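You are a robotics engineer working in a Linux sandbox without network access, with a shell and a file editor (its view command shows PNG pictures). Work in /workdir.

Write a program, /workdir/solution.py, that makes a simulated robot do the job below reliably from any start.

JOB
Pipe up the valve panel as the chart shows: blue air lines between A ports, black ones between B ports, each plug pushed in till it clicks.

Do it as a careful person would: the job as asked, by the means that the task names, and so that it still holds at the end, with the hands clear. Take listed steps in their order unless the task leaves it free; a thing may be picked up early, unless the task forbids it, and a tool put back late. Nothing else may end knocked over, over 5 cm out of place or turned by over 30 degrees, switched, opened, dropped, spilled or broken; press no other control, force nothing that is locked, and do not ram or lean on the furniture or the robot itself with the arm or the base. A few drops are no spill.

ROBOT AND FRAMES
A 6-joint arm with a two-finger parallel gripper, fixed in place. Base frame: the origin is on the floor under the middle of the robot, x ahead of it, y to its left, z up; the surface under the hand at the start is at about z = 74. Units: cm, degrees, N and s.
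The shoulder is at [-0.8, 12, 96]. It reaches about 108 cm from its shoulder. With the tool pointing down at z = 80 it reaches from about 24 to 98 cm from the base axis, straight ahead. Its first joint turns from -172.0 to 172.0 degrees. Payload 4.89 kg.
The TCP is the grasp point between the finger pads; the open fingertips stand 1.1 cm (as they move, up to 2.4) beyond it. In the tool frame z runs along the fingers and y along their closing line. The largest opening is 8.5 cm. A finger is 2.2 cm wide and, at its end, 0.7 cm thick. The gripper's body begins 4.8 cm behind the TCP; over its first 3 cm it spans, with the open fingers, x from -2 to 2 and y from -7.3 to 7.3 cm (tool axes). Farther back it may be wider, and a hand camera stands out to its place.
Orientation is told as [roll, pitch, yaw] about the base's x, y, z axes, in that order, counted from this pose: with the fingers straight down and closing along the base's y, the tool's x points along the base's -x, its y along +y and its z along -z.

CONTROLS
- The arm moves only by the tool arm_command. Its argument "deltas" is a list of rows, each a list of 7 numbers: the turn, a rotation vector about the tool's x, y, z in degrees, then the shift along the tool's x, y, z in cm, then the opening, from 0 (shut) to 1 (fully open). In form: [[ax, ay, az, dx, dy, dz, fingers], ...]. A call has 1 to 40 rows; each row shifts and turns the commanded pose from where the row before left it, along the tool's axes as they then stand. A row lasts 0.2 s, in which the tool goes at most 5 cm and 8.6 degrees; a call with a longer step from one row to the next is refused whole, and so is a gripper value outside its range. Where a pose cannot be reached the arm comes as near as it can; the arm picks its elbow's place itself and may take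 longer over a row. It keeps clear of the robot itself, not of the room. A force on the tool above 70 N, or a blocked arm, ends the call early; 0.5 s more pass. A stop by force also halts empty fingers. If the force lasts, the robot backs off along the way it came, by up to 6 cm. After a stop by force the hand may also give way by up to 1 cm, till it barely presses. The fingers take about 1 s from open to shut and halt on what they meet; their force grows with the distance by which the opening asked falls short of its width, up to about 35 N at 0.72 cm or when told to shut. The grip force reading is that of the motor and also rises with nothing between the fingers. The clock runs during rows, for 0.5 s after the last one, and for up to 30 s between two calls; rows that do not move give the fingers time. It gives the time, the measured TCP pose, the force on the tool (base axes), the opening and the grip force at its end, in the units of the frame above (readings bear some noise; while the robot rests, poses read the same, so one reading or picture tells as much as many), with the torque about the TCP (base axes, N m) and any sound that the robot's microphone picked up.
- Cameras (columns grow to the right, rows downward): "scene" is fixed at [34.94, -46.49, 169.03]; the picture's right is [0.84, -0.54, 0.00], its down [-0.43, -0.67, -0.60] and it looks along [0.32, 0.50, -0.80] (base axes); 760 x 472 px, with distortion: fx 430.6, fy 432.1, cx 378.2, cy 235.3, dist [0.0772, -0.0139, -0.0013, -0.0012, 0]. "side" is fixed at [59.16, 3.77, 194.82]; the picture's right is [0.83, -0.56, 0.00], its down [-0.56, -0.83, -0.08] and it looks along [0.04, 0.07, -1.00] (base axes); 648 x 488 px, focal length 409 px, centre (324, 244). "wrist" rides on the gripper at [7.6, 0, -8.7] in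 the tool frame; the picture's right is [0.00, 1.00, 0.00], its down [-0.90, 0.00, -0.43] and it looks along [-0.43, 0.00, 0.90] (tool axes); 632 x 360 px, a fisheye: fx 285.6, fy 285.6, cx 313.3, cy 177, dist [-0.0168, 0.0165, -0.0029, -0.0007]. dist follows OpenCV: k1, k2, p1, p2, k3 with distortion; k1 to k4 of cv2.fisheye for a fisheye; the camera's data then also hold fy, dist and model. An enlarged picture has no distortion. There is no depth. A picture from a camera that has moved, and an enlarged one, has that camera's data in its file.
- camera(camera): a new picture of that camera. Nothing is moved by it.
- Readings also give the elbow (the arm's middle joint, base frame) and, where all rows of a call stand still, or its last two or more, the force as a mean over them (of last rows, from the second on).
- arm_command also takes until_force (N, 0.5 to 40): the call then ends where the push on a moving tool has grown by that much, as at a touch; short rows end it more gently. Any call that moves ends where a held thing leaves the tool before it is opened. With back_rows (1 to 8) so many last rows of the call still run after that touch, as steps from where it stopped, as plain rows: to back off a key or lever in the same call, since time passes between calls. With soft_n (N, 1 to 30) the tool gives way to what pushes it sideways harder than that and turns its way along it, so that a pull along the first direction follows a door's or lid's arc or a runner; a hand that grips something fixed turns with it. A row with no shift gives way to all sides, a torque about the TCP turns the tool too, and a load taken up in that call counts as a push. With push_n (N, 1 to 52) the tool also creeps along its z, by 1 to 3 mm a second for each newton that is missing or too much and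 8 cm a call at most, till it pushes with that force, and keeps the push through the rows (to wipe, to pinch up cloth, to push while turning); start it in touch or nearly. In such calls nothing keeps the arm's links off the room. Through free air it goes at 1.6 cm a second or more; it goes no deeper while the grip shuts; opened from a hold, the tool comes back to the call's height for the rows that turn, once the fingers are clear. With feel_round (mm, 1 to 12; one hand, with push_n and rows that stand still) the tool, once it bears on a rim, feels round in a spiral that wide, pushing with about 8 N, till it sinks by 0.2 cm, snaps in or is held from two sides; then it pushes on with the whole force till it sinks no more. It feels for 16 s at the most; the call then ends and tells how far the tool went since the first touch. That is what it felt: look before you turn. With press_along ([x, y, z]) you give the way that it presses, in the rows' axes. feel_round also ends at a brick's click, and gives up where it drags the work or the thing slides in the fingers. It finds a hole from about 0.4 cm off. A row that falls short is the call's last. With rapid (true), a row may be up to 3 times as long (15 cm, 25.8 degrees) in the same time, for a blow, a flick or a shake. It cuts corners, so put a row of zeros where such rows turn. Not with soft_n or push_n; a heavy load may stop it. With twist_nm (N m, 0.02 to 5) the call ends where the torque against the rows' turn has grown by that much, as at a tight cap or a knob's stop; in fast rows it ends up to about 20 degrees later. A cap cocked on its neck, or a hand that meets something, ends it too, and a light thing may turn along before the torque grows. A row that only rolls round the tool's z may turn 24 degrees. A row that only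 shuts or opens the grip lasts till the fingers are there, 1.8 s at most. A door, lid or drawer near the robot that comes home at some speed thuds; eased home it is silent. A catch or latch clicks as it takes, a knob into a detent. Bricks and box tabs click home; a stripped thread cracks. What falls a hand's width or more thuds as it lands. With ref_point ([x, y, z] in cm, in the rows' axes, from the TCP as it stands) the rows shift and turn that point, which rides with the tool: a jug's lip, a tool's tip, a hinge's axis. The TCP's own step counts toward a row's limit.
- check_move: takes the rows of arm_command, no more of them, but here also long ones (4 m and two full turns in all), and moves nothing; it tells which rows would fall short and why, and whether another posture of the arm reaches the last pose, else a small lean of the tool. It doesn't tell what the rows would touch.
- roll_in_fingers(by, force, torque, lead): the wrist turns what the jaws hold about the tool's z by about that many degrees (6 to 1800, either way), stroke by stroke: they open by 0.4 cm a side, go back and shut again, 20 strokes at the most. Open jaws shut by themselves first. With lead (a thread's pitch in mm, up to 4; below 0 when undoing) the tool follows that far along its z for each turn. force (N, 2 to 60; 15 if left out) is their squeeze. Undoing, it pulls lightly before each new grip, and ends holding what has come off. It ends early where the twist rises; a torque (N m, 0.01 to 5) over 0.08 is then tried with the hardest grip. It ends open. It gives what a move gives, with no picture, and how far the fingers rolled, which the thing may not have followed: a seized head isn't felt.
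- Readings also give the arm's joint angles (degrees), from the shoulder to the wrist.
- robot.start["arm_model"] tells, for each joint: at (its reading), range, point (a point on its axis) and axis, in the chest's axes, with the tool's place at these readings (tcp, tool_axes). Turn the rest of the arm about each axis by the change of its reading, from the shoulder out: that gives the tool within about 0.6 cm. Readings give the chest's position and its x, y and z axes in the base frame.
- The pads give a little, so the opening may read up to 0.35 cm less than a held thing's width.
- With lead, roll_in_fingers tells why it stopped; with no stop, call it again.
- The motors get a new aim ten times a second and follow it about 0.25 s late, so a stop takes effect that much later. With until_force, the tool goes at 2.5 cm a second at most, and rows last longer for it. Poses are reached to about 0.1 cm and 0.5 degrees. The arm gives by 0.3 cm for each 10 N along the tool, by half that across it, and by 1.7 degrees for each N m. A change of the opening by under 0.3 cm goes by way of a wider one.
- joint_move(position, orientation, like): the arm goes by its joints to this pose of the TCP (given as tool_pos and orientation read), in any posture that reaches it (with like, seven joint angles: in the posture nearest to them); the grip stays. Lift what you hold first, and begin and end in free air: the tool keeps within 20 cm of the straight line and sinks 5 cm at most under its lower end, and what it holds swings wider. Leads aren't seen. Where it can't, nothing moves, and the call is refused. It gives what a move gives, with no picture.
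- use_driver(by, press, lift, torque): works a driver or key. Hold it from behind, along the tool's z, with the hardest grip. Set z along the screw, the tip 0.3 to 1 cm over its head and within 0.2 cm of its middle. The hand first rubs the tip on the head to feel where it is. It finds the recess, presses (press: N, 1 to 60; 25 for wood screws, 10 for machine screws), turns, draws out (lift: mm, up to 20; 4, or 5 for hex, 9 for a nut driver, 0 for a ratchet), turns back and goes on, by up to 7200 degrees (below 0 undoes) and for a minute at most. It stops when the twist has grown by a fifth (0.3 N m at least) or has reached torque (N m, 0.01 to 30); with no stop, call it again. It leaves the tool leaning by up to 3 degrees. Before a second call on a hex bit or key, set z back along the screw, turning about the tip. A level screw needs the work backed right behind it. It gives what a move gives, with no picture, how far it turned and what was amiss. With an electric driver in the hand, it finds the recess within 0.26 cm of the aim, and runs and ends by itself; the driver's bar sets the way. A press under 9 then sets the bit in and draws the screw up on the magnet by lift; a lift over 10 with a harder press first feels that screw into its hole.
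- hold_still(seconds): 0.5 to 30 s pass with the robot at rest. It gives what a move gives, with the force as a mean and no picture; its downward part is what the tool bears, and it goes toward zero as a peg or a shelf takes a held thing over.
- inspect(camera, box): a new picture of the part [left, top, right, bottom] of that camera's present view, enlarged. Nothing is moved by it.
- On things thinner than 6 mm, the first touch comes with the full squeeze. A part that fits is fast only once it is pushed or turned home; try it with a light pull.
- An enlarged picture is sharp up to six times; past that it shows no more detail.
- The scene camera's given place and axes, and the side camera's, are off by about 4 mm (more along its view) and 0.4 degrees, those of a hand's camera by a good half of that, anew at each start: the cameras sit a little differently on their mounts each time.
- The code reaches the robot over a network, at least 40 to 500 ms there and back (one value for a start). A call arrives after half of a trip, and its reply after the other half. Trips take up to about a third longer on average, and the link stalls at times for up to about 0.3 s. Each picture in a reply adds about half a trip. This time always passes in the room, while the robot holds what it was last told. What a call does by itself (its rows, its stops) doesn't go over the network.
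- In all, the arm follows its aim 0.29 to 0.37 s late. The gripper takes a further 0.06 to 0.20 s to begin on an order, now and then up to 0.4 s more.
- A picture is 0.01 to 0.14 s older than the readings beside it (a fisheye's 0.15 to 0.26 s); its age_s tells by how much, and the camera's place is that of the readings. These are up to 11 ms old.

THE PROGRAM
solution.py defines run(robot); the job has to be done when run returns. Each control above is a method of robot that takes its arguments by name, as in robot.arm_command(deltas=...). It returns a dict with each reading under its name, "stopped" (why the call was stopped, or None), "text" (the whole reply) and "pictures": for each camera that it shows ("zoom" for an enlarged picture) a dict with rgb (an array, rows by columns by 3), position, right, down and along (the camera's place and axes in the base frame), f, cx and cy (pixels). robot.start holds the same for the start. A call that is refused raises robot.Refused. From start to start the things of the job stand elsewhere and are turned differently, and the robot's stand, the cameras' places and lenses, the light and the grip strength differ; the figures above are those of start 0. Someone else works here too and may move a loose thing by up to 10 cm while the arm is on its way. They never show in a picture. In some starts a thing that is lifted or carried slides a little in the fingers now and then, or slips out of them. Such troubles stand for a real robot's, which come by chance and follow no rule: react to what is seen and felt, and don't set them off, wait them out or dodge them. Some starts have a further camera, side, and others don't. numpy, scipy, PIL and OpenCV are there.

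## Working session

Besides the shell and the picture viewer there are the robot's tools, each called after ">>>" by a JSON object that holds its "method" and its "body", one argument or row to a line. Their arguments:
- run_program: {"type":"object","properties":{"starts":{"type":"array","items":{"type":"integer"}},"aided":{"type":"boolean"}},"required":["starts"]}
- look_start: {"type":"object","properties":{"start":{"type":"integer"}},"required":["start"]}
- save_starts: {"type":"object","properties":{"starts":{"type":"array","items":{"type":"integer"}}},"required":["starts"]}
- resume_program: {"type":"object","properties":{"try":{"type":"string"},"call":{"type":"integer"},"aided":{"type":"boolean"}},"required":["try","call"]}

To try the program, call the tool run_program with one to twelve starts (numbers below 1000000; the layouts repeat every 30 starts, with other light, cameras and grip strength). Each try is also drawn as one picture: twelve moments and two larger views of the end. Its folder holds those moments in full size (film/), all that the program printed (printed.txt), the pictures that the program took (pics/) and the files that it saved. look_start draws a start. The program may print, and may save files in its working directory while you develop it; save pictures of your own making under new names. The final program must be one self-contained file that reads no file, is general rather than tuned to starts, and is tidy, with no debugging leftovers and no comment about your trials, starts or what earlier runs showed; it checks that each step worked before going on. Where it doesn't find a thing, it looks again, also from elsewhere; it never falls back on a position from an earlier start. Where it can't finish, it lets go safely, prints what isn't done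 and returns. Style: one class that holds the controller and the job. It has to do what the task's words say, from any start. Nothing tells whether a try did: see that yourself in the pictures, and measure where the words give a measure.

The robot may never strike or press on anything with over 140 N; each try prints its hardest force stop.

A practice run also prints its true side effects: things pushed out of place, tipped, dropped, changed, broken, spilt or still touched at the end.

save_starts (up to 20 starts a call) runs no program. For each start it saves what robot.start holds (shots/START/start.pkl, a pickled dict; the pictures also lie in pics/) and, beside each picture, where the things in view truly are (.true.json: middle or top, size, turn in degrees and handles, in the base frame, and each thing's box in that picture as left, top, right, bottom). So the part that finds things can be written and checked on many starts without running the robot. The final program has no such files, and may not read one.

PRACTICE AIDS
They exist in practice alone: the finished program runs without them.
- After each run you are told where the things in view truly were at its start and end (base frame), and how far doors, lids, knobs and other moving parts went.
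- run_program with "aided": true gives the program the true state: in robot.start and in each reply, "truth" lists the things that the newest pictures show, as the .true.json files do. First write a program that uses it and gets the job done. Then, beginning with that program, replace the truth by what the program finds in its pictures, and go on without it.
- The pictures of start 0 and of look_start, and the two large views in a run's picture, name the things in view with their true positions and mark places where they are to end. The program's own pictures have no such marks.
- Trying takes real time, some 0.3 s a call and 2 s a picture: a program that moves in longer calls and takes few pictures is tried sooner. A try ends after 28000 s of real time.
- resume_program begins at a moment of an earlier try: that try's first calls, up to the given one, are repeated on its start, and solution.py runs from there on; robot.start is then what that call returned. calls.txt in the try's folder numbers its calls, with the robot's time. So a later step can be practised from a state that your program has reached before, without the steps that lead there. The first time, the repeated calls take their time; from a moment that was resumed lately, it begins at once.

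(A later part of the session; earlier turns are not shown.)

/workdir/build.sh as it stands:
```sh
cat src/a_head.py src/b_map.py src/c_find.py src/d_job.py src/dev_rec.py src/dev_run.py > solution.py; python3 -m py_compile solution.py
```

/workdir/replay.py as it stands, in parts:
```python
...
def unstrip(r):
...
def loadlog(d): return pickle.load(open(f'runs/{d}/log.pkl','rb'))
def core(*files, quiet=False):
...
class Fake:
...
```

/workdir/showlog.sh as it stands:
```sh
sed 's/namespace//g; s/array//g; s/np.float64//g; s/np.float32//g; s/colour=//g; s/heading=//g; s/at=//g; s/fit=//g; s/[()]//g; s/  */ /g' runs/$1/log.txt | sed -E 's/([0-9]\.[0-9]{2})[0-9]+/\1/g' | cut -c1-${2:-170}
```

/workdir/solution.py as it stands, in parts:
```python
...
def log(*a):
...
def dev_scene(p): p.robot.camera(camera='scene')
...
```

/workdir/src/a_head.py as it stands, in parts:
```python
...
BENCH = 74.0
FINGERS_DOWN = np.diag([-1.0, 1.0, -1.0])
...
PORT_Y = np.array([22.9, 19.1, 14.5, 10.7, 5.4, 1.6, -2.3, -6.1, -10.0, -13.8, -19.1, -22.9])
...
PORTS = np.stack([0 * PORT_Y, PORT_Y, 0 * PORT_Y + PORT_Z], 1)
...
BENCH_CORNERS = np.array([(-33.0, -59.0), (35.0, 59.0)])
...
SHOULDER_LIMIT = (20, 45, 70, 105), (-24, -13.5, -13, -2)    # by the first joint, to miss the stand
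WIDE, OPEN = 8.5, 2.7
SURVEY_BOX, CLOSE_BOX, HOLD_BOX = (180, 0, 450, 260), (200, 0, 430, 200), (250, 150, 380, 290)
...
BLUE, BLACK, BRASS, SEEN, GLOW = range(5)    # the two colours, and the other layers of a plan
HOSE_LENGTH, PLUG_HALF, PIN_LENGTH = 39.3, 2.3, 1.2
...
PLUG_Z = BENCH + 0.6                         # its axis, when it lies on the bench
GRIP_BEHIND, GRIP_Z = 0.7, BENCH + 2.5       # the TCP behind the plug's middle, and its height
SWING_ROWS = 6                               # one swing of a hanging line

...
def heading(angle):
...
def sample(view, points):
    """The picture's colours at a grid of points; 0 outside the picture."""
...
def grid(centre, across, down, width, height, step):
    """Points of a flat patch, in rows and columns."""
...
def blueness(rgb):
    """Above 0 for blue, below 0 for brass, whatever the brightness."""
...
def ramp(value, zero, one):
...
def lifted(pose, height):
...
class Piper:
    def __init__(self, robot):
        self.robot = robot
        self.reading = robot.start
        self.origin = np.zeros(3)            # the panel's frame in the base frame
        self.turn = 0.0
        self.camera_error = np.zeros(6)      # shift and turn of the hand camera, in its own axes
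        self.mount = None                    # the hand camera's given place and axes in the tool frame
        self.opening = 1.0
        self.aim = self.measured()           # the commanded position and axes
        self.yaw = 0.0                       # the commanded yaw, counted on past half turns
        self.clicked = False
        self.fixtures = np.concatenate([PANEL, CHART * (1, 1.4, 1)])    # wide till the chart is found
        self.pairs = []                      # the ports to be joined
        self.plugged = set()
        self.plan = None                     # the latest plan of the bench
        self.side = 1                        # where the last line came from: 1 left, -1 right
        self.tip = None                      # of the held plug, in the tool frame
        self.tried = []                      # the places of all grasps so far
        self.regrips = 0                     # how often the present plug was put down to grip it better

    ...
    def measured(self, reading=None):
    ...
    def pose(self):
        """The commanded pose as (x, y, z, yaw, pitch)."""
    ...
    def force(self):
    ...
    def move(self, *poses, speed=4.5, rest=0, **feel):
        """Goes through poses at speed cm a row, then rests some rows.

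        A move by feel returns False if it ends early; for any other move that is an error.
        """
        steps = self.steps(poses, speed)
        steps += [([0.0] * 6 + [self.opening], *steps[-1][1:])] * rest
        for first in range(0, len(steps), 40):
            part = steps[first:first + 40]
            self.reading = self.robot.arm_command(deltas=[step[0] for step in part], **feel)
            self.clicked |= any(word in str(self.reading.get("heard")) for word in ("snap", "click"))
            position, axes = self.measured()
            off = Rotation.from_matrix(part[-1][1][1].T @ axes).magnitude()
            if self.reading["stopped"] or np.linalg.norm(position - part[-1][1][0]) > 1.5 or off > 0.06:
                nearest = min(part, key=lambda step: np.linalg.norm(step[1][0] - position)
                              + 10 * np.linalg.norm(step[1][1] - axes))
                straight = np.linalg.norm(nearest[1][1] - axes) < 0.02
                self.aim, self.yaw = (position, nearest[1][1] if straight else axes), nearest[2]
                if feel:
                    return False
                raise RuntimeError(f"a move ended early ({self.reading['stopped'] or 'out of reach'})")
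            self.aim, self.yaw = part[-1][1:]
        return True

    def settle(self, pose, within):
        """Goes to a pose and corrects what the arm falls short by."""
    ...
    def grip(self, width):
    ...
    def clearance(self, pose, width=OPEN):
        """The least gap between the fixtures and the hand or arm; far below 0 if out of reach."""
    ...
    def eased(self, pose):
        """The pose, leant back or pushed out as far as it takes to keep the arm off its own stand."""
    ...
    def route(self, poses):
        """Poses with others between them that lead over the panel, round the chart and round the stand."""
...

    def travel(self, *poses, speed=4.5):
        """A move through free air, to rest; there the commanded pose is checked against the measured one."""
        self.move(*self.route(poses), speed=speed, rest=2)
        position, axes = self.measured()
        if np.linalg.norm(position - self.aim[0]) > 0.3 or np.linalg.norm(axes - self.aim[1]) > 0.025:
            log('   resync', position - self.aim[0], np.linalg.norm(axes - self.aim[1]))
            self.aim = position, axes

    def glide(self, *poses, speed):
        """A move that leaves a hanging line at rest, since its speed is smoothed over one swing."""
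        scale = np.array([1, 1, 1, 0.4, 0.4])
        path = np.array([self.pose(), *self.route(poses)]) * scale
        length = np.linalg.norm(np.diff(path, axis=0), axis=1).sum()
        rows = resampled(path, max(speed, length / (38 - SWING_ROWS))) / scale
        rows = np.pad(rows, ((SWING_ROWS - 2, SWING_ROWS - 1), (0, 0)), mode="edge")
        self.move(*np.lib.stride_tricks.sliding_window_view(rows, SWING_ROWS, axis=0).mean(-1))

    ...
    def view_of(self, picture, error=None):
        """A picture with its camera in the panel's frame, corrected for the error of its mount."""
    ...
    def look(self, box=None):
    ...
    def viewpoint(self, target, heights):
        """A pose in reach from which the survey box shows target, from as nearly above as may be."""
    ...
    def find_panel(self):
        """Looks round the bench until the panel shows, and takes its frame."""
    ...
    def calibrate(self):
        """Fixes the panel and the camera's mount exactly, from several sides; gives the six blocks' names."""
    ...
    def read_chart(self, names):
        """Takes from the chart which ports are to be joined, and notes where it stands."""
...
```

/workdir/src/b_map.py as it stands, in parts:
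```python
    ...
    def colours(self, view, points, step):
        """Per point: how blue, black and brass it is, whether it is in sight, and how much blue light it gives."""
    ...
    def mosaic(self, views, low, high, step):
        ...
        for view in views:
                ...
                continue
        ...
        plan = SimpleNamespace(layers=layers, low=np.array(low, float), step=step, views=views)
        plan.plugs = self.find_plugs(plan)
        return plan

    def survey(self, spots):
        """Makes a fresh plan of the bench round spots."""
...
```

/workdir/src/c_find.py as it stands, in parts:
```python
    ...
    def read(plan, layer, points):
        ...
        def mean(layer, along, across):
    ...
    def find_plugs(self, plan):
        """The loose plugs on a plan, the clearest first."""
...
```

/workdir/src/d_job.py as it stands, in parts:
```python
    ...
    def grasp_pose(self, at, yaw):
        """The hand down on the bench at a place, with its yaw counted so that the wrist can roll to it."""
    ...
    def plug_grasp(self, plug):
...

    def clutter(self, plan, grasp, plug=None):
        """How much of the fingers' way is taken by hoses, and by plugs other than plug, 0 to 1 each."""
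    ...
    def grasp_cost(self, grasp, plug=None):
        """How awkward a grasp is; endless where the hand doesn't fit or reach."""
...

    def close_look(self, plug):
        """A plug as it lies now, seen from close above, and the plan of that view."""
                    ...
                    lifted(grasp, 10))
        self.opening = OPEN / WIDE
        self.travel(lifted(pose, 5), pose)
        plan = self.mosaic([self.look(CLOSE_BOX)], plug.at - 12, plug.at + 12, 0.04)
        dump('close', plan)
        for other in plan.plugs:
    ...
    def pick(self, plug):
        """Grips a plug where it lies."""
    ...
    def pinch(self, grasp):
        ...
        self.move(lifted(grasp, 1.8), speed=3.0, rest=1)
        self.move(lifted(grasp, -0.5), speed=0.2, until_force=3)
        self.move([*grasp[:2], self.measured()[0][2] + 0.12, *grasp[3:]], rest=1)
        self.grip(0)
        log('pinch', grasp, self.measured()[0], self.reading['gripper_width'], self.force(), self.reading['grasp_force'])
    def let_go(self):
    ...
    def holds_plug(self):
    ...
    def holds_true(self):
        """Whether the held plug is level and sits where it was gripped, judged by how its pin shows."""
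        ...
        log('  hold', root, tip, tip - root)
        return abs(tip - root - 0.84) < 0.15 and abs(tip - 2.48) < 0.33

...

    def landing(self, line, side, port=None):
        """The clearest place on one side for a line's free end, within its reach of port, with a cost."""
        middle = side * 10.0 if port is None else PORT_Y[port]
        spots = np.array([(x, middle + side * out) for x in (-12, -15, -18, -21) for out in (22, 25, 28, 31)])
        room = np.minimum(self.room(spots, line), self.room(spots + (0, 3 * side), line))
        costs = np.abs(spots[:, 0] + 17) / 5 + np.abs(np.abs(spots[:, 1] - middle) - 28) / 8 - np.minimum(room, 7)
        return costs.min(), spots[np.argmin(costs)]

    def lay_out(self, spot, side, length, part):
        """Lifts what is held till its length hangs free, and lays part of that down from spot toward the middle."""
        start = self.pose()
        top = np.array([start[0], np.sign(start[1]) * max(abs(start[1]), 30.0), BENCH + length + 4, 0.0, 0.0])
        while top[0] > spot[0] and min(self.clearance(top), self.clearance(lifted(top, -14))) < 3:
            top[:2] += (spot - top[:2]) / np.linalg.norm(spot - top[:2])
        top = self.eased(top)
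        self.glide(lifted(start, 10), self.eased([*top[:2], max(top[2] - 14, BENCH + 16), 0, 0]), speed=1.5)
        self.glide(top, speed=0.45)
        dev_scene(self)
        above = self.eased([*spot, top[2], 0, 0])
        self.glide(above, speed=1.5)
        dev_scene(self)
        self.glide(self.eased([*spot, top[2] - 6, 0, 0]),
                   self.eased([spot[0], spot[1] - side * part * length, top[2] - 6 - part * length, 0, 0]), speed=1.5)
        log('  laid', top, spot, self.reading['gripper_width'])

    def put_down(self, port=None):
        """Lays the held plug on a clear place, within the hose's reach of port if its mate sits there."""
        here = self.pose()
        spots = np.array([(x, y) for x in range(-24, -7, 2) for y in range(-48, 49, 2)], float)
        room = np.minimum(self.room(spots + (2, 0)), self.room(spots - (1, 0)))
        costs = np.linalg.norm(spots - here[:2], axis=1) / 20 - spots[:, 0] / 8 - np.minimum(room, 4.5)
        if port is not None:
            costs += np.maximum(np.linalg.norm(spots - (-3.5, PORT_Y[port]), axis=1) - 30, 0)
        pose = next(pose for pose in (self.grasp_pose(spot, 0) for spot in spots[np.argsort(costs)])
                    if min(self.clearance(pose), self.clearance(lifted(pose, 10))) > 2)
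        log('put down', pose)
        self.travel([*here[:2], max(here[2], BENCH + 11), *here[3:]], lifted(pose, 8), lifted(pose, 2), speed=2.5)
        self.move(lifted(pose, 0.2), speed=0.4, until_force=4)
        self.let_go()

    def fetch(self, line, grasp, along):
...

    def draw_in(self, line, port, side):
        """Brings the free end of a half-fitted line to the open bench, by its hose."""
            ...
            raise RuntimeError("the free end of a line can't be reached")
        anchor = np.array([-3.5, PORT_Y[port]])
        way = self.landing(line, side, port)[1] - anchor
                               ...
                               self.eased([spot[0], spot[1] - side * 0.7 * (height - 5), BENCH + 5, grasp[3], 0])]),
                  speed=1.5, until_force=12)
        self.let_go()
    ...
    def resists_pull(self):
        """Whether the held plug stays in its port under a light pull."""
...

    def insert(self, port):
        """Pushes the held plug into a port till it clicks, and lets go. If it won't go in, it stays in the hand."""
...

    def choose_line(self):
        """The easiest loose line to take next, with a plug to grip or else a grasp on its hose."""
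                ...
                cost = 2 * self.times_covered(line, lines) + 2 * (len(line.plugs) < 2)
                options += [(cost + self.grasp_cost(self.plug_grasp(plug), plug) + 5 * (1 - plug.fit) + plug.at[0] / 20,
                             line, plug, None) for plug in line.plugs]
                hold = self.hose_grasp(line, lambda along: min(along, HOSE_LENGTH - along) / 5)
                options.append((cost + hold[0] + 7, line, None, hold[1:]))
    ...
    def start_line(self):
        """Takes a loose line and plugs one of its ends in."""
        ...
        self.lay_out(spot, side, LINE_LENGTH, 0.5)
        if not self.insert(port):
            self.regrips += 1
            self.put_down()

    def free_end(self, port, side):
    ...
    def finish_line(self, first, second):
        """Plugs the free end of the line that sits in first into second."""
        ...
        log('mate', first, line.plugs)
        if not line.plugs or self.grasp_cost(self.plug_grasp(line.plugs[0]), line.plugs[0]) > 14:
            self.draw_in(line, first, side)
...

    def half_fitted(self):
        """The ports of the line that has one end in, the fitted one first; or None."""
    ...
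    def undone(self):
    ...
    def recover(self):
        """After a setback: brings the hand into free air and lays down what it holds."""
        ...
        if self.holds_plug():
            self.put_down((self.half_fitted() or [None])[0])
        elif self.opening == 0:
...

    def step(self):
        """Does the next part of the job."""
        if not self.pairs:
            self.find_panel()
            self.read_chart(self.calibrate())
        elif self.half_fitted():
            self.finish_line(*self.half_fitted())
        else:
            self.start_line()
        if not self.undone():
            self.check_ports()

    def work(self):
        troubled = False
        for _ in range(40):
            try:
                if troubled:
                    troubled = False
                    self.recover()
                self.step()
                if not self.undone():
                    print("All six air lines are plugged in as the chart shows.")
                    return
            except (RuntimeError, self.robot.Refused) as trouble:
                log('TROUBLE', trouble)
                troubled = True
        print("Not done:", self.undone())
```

View /workdir/tmp/m.png

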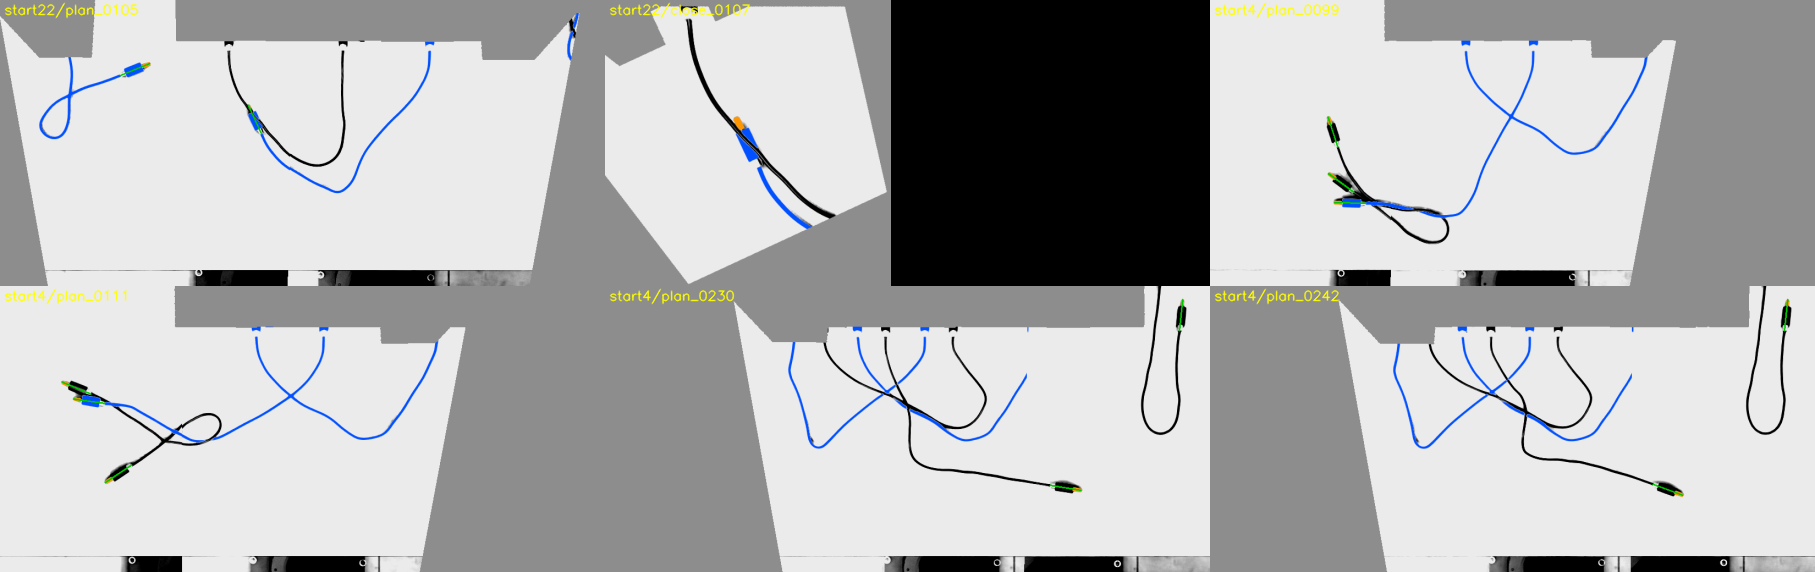

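```bash
cd /workdir && python3 - <<'EOF'
from replay import *
for d in ('013_start1','013_start4','013_start11','013_start22'):
    L=loadlog(d)
    print(d,[(i,r['heard']) for i,(n,k,r) in enumerate(L) if r.get('heard') not in (None,'snap')], 'grip',max(r.get('grasp_force',0) for n,k,r in L))
L=loadlog('011_start11')
print([r['text'][-260:] for n,k,r in L if 'body' in r.get('text','')][:1])
EOF
sh showlog.sh 013_start1 100 | grep -B3 "put down" | cut -c1-120
python3 - <<'EOF'
s=open('/workdir/src/a_head.py').read()
s=s.replace('''        self.clicked = False
        self.fixtures''','''        self.heard = set()                   # sounds not yet acted on
        self.fixtures''')
s=s.replace('''        self.tried = []                      # the places of all grasps so far
''','''        self.tried = []                      # the places of the grasps since the last plug went in
        self.offsets = [np.zeros(3)]         # how far from their expected places the plugs went in
''')
s=s.replace('''            self.clicked |= any(word in str(self.reading.get("heard")) for word in ("snap", "click"))
''','''            self.heard.update(str(self.reading.get("heard")).split(", "))
''')
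s=s.replace('''                straight = np.linalg.norm(nearest[1][1] - axes) < 0.02
                self.aim, self.yaw = (position, nearest[1][1] if straight else axes), nearest[2]
''','''                self.aim, self.yaw = (position, axes), nearest[2]
''')
a=s.index('    def travel(self'); b=s.index('    def glide(')
s=s[:a]+'''    def travel(self, *poses, speed=4.5):
        """A move through free air, to rest; there any drift of the commanded pose is worked off."""
        self.move(*self.route(poses), speed=speed, rest=2)
        position, axes = self.measured()
        askew = np.linalg.norm(axes - self.aim[1]) > 0.025
        self.aim = 0.75 * self.aim[0] + 0.25 * position, axes if askew else self.aim[1]

'''+s[b:]
s=s.replace('WIDE, OPEN = 8.5, 2.7','WIDE, OPEN, NARROW = 8.5, 2.7, 1.8')
s=s.replace('''SWING_ROWS = 6  ''','''HANGS_BEHIND = 4.3                           # a line held by its plug, behind the TCP
SWING_ROWS = 6  ''')
open('/workdir/src/a_head.py','w').write(s)

s=open('/workdir/src/b_map.py').read()
s=s.replace('''        plan.plugs = self.find_plugs(plan)
''','''        plan.plugs = self.find_plugs(plan)
        thick = cv2.distanceTransform((layers[..., BRASS] > 0.5).astype(np.uint8), cv2.DIST_L2, 5) * step > 0.55
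        plan.fittings = cKDTree(plan.low + step * np.argwhere(thick))    # brass that is no plug's pin
''')
open('/workdir/src/b_map.py','w').write(s)

s=open('/workdir/src/d_job.py').read()
a=s.index('    def clutter('); b=s.index('    def close_look(')
s=s[:a]+'''    def clutter(self, plan, grasp, plug):
        """How much of the fingers' way to a plug is taken by hoses, and by other plugs, 0 to 1 each."""
        ahead, left = heading(grasp[3]), heading(grasp[3] + 90)
        points = np.concatenate([grid(grasp[:2] + side * 1.6 * left, ahead, left, 2.4, 1.2, 0.1)
                                 for side in (-1, 1)]).reshape(-1, 2)
        taken = np.zeros(len(points), bool)
        for other in plan.plugs:
            if other is not plug:
                offsets = points - other.at
                taken |= ((np.abs(offsets @ heading(other.heading)) < PLUG_HALF + 0.2)
                          & (np.abs(offsets @ heading(other.heading + 90)) < 0.9))
        hoses = np.maximum(*(self.read(plan, plan.layers[..., colour], points) for colour in (BLUE, BLACK)))
        return hoses.mean(), taken.mean()

    def awkwardness(self, grasp):
        """What speaks against the hand going to a grasp; endless where it doesn't fit or reach."""
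        gap = min(self.clearance(grasp), self.clearance(lifted(grasp, 10)))
        if gap < 0.3 or np.any((grasp[:2] < BENCH_CORNERS[0] + 1.5) | (grasp[:2] > BENCH_CORNERS[1] - 1.5)):
            return np.inf
        failed = sum(np.linalg.norm(grasp[:2] - place) < 1.5 for place in self.tried)
        return 2 * ramp(gap, 2, 0) + 20 * ramp(self.plan.fittings.query(grasp[:2])[0], 9, 6) + 7 * failed

    def plug_cost(self, plug):
        grasp = self.plug_grasp(plug)
        hoses, plugs = self.clutter(self.plan, grasp, plug)
        return self.awkwardness(grasp) + 20 * hoses + 100 * plugs + 5 * (1 - plug.fit) + 20 * ramp(plug.fit, 0.7, 0.5)

    def hose_grasp(self, line, drawback):
        """The best grasp on a line's hose alone, as (cost, pose, length along it); drawback weighs that length."""
        best = np.inf, None, None
        for index in range(6, min(len(line.way) - 2, int(2 * HOSE_LENGTH) - 6), 2):
            yaw = np.degrees(np.arctan2(*(line.way[index + 2] - line.way[index - 2])[::-1]))
            points = grid(line.way[index], heading(yaw), heading(yaw + 90), 2.8, 3.4, 0.1)
            own, other, brass = (self.read(self.plan, self.plan.layers[..., layer], points)
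                                 for layer in (line.colour, 1 - line.colour, BRASS))
            width = 0.1 * own.sum(0).mean()
            cost = (drawback(index / 2) + 200 * (other + brass).mean()
                    + 60 * max(width - 0.52, 0) + 60 * max(0.3 - width, 0))
            for grasp in (self.grasp_pose(line.way[index], yaw + turn) for turn in (0, 180) if cost < best[0]):
                total = cost + self.awkwardness(grasp) + abs(grasp[3]) / 100
                if total < best[0]:
                    best = total, grasp, index / 2
        return best

'''+s[b:]

s=s.replace('''        self.opening = OPEN / WIDE
        self.travel(lifted(grasp, 16), lifted(grasp, 10))
        self.move(lifted(grasp, 1.8), speed=3.0, rest=1)
''','''        self.opening = NARROW / WIDE
        self.travel(lifted(grasp, 16), lifted(grasp, 10))
        self.settle(lifted(grasp, 1.5), 0.15)
''')
s=s.replace('''        self.move(lifted(grasp, -0.5), speed=0.2, until_force=3)
        self.move([*grasp[:2], self.measured()[0][2] + 0.12, *grasp[3:]], rest=1)
''','''        self.move(lifted(self.pose(), -2.0), speed=0.2, until_force=3)
        self.move([*self.pose()[:2], self.measured()[0][2] + 0.12, *grasp[3:]], rest=1)
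''')
s=s.replace("abs(tip - 2.48) < 0.33","abs(tip - 2.42) < 0.36")

a=s.index('    def landing('); b=s.index('    def put_down(')
s=s[:a]+'''    def landing(self, line, side, port=None):
        """The clearest place on one side for a line's free end, within its reach of port, with a cost."""
        middle = side * 10.0 if port is None else PORT_Y[port]
        spots = np.array([(x, middle + side * out) for x in range(-24, -11, 2) for out in range(20, 31, 2)
                          if np.hypot(x + 3.5, out) < 33])
        room = np.minimum(self.room(spots, line), self.room(spots + (0, 3 * side), line))
        tight = [self.clearance(self.grasp_pose(spot - (2.5, 0), 90 * side)) < 1 for spot in spots]
        costs = (np.abs(spots[:, 0] + 17) / 5 + np.abs(np.abs(spots[:, 1] - middle) - 27) / 8
                 - np.minimum(room, 7) + 5 * np.array(tight))
        return costs.min(), spots[np.argmin(costs)]

    def hoist(self, spot, length):
        """Draws a held line slowly up, till other lines have slid off its end; near spot if the reach is short."""
        start = self.pose()
        tops = [np.array([*(start[:2] + share * (spot - start[:2])), BENCH + length + 20, 0, pitch])
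                for share in np.linspace(0, 1, 11) for pitch in (0, -20, -40, -60)]
        top = next((top for top in tops if min(self.clearance(top), self.clearance(lifted(top, -6))) > 4), tops[-2])
        log('  top', top)
        self.move(lifted(start, 4), speed=1.5)
        if not self.move(*self.route([lifted(start, 10), top]), speed=3.0, until_force=8):
            log('  snag', self.reading['stopped'], self.measured()[0], self.force())
            if self.reading["gripper_width"] > 0.1:
                self.travel(lifted(start, 10), lifted(start, 2), speed=2.0)
            self.let_go()
            raise RuntimeError("a line was caught, or slipped, as it was lifted")

    def lay_out(self, spot, side, length, part):
        """Lifts a held line till its length hangs free, and lays part of that down from spot toward the middle."""
        x, y, touch = spot[0] + HANGS_BEHIND, spot[1], BENCH + length - 2
        self.hoist((x, y), length)
        dev_scene(self)
        top = self.pose()
        self.glide(self.eased([min(top[0], -4), top[1], top[2] - 5, *top[3:]]), self.eased([x, y, touch + 7, 0, 0]),
                   speed=1.5)
        dev_scene(self)
        self.glide(self.eased([x, y, touch, 0, 0]), self.eased([x, y - side * part * length, touch - part * length, 0, 0]),
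                   speed=1.5)
        log('  laid', spot, self.eased([x, y, touch, 0, 0]), self.reading['gripper_width'])

'''+s[b:]

a=s.index('    def draw_in('); b=s.index('        anchor = np.array([-3.5')
s=s[:a]+'''    def draw_in(self, line, port, side, grasp, along):
        """Brings the free end of a half-fitted line to the open bench, by its hose."""
'''+s[b:]
s=s.replace("speed=1.5, until_force=12)","speed=1.5, until_force=6)")

a=s.index('    def insert(self'); b=s.index('    def choose_line(')
s=s[:a]+'''    def seat(self, port):
        """The hand's pose with the held plug home in a port."""
        offset = np.median(self.offsets[1:] or self.offsets, 0) * (0, 1, 0.5)
        return np.r_[PORTS[port] + (PIN_LENGTH, 0, 0) - FINGERS_DOWN @ self.tip + offset, 0, 0]

    def push(self, port):
        """Pushes the held plug on till it clicks, tries it and lets go. If it won't go in, draws it back."""
        self.heard.discard("snap")
        self.move([self.seat(port)[0] + 1.0, *self.pose()[1:]], speed=0.15, until_force=18)
        log('  push', self.heard, self.measured()[0], self.force(), self.reading['stopped'] is not None)
        if "snap" not in self.heard and self.holds_plug():
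            self.move(self.pose(), rest=3, push_n=22, press_along=[-1, 0, 0], feel_round=4)
            log('  feel', self.heard, self.measured()[0], self.force())
        if "snap" in self.heard:
            self.plugged.add(port)
            self.offsets.append(self.measured()[0] + FINGERS_DOWN @ self.tip - PORTS[port])
        fast = "snap" in self.heard and self.resists_pull()
        if not fast and self.move(self.pose() - (5, 0, 0, 0, 0), speed=0.3, until_force=12):
            self.plugged.discard(port)
            return False
        self.plugged.add(port)
        self.tried, self.regrips = [], 0
        if not fast:
            self.heard.add("pop")
        self.let_go()
        return True

    def insert(self, port):
        """Brings the held plug to a port and pushes it in; lays it down if it sits badly in the hand."""
        seat = self.seat(port)
        self.travel(seat + (-7, 0, 7, 0, 0), seat + (-7, 0, 1, 0, 0), speed=2.5)
        if self.holds_true() or self.regrips % 3 == 2:
            self.settle(seat - (PIN_LENGTH + 0.5, 0, 0, 0, 0), 0.06)
            log('  pre', port, seat, self.measured()[0], self.reading['gripper_width'])
            if self.push(port):
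                return
        self.regrips += 1
        self.put_down()

    def reseat(self, port, gap):
        """Grips a plug that stands out of its port by gap, and pushes it home."""
        self.opening = OPEN / WIDE
        self.tip = np.array([-PLUG_HALF - GRIP_BEHIND, 0, GRIP_Z - PLUG_Z])
        grasp = self.seat(port) - (gap, 0, 0, 0, 0)
        self.travel(lifted(grasp, 14), lifted(grasp, 6))
        self.settle(grasp, 0.06)
        self.grip(0)
        if not self.push(port):
            self.put_down()

    def port_gap(self, view, port):
        """How far the plug in a port stands out, by the brass that shows; None if it holds no such plug."""
        patch = grid(PORTS[port] - (4.2, 0, 0), (0, 1, 0), (-1, 0, 0), 3.2, 5.0, 0.05)
        body = self.colours(view, patch, 0.05)[2:18, 24:41, port % 2].mean()
        pin = grid(PORTS[port] - (0.75, 0, 0), (0, 1, 0), (-1, 0, 0), 0.3, 1.4, 0.02)
        gap = 0.02 * np.sum(blueness(sample(view, pin)).mean(1) < -0.35)
        log('  port', port, body, gap)
        return gap if body > 0.7 else None

    def check_ports(self):
        """Looks at all ports from above; pushes home what stands out. True if all that were in are home."""
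        self.opening = 1.0
        gaps = {}
        for side, ports in ((1, range(6)), (-1, range(6, 12))):
            self.travel(self.viewpoint((-3, side * 12), (32, 28, 24, 36)))
            view = self.look(SURVEY_BOX)
            gaps.update({port: self.port_gap(view, port) for port in ports})
        self.heard.discard("pop")
        self.plugged = {port for port, gap in gaps.items() if gap is not None}
        for port in sorted(self.plugged):
            if gaps[port] > 0.2:
                self.heard.add("pop")
                self.reseat(port, gaps[port])
        return "pop" not in self.heard

    # ---------------------------------------------------------------- the job

'''+s[b:]
s=s.replace('''                options += [(cost + self.grasp_cost(self.plug_grasp(plug), plug) + 5 * (1 - plug.fit) + plug.at[0] / 20,
                             line, plug, None) for plug in line.plugs]
''','''                options += [(cost + self.plug_cost(plug) + plug.at[0] / 20, line, plug, None) for plug in line.plugs]
''')
s=s.replace('''        if not self.insert(port):
            self.regrips += 1
            self.put_down()
''','''        self.insert(port)
''')
a=s.index("        if not line.plugs or self.grasp_cost"); b=s.index('    def half_fitted(')
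s=s[:a]+'''        by_plug = self.plug_cost(line.plugs[0]) if line.plugs else np.inf
        by_hose, *hold = self.hose_grasp(line, lambda along: max(32 - along, 0) / 2 + 20 * (along < 12))
        log('  costs', by_plug, by_hose)
        if by_hose + 12 < by_plug:
            self.draw_in(line, first, side, *hold)
            return
        if np.isinf(by_plug):
            raise RuntimeError("the free end of a line can't be reached")
        self.pick(line.plugs[0])
        here = self.pose()
        inward = 0.9 * here[:2] + 0.1 * PORTS[first, :2]
        self.move(lifted(here, 3), self.eased([*inward, BENCH + 12, *here[3:]]), speed=2.5)
        self.insert(second)

'''+s[b:]
s=s.replace('''    def put_down(self, port=None):
        """Lays the held plug on a clear place, within the hose's reach of port if its mate sits there."""
        here = self.pose()
''','''    def put_down(self):
        """Lays the held plug on a clear place, within the hose's reach if its other end is plugged in."""
        here, fitted = self.pose(), self.half_fitted()
''')
s=s.replace('''        if port is not None:
            costs += np.maximum(np.linalg.norm(spots - (-3.5, PORT_Y[port]), axis=1) - 30, 0)
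''','''        if fitted:
            costs += np.maximum(np.linalg.norm(spots - (-3.5, PORT_Y[fitted[0]]), axis=1) - 30, 0)
''')
s=s.replace("self.put_down((self.half_fitted() or [None])[0])","self.put_down()")
a=s.index('    def step(self)')
s=s[:a]+'''    def step(self):
        """Does the next part of the job. True once all is seen to be done."""
        if not self.pairs:
            self.find_panel()
            self.read_chart(self.calibrate())
        elif "pop" in self.heard or not self.undone():
            return self.check_ports() and not self.undone()
        elif self.half_fitted():
            self.finish_line(*self.half_fitted())
        else:
            self.start_line()
        return False

    def work(self):
        troubled = False
        for _ in range(40):
            try:
                if troubled:
                    troubled = False
                    self.recover()
                if self.step():
                    print("All six air lines are plugged in as the chart shows.")
                    return
            except (RuntimeError, self.robot.Refused) as trouble:
                log('TROUBLE', trouble)
                troubled = True
        print("Not done:", self.undone())
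'''
open('/workdir/src/d_job.py','w').write(s)
EOF
cd /workdir; sh build.sh; grep -n "grasp_cost\|clicked" solution.py; python3 - <<'EOF'
from replay import *
m=core('src/a_head.py','src/b_map.py','src/c_find.py','src/d_job.py',quiet=True)
import t6
for d in ('013_start11','013_start1','013_start22','013_start4'):
    f=Fake(d); p=m.Piper(f); p.find_panel(); p.calibrate(); L=f.log; out=[]
    m.log=lambda *a: out.append('%.2f/%.2f'%a[2:])
    for i,ports in ((len(L)-3,range(6)),(len(L)-1,range(6,12))):
        p.reading=L[i-1][2]; v=p.view_of(unstrip(L[i][2])['pictures']['zoom'])
        for q in ports: p.port_gap(v,q)
    print(d,*out); m.log=lambda *a:None
EOF
```

```text
013_start1 [] grip 44.5
013_start4 [] grip 27.7
013_start11 [(112, 'thud'), (174, 'pop, pop')] grip 32.5
013_start22 [] grip 20.4
[" as the arm can: row 1 (row 1: the arm would meet the robot's body; short by 1.0 cm and 0.0 degrees)\njoints allow a turn about the tool's z of: [170.0, -180.0]\nchest position: [-0.01, -0.0, 95.99]\nchest axes: [[1.0, 0.0, 0.0], [0.0, 1.0, 0.0], [0.0, 0.0, 1.0]]"]
[180 400] shut 1.42 [ 10.42 -44.01 76.49] [0.24 0.48 1.11]
[186 428] laid [ 4.75 -42.04 121.9 0. 0. ] [-18. -34.1] 1.2
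[188 0] hold 1.88 2.82 0.93
[188 0] put down [ -8. -14. 76.5 0. 0. ]
013_start11 0.00/0.00 0.87/0.00 1.00/0.36 0.90/0.00 0.00/0.00 0.91/0.00 0.94/0.00 0.97/0.00 1.00/0.00 0.99/0.00 0.93/0.00 0.96/0.00
013_start1 0.87/0.00 0.90/0.00 0.89/0.00 0.88/0.00 0.89/0.00 0.90/0.00 0.89/0.00 0.93/0.00 0.91/0.00 0.94/0.00 0.93/0.00 0.93/0.00
013_start22 0.88/0.00 1.00/0.00 0.90/0.00 0.88/0.00 0.88/0.00 0.96/0.00 0.92/0.00 0.95/0.00 0.96/0.00 0.96/0.00 0.97/0.00 0.97/0.00
013_start4 0.87/0.00 0.87/0.00 0.89/0.00 0.86/0.00 0.86/0.00 0.84/0.00 0.88/0.00 0.88/0.00 0.89/0.00 0.88/0.00 0.91/0.00 0.88/0.00
```

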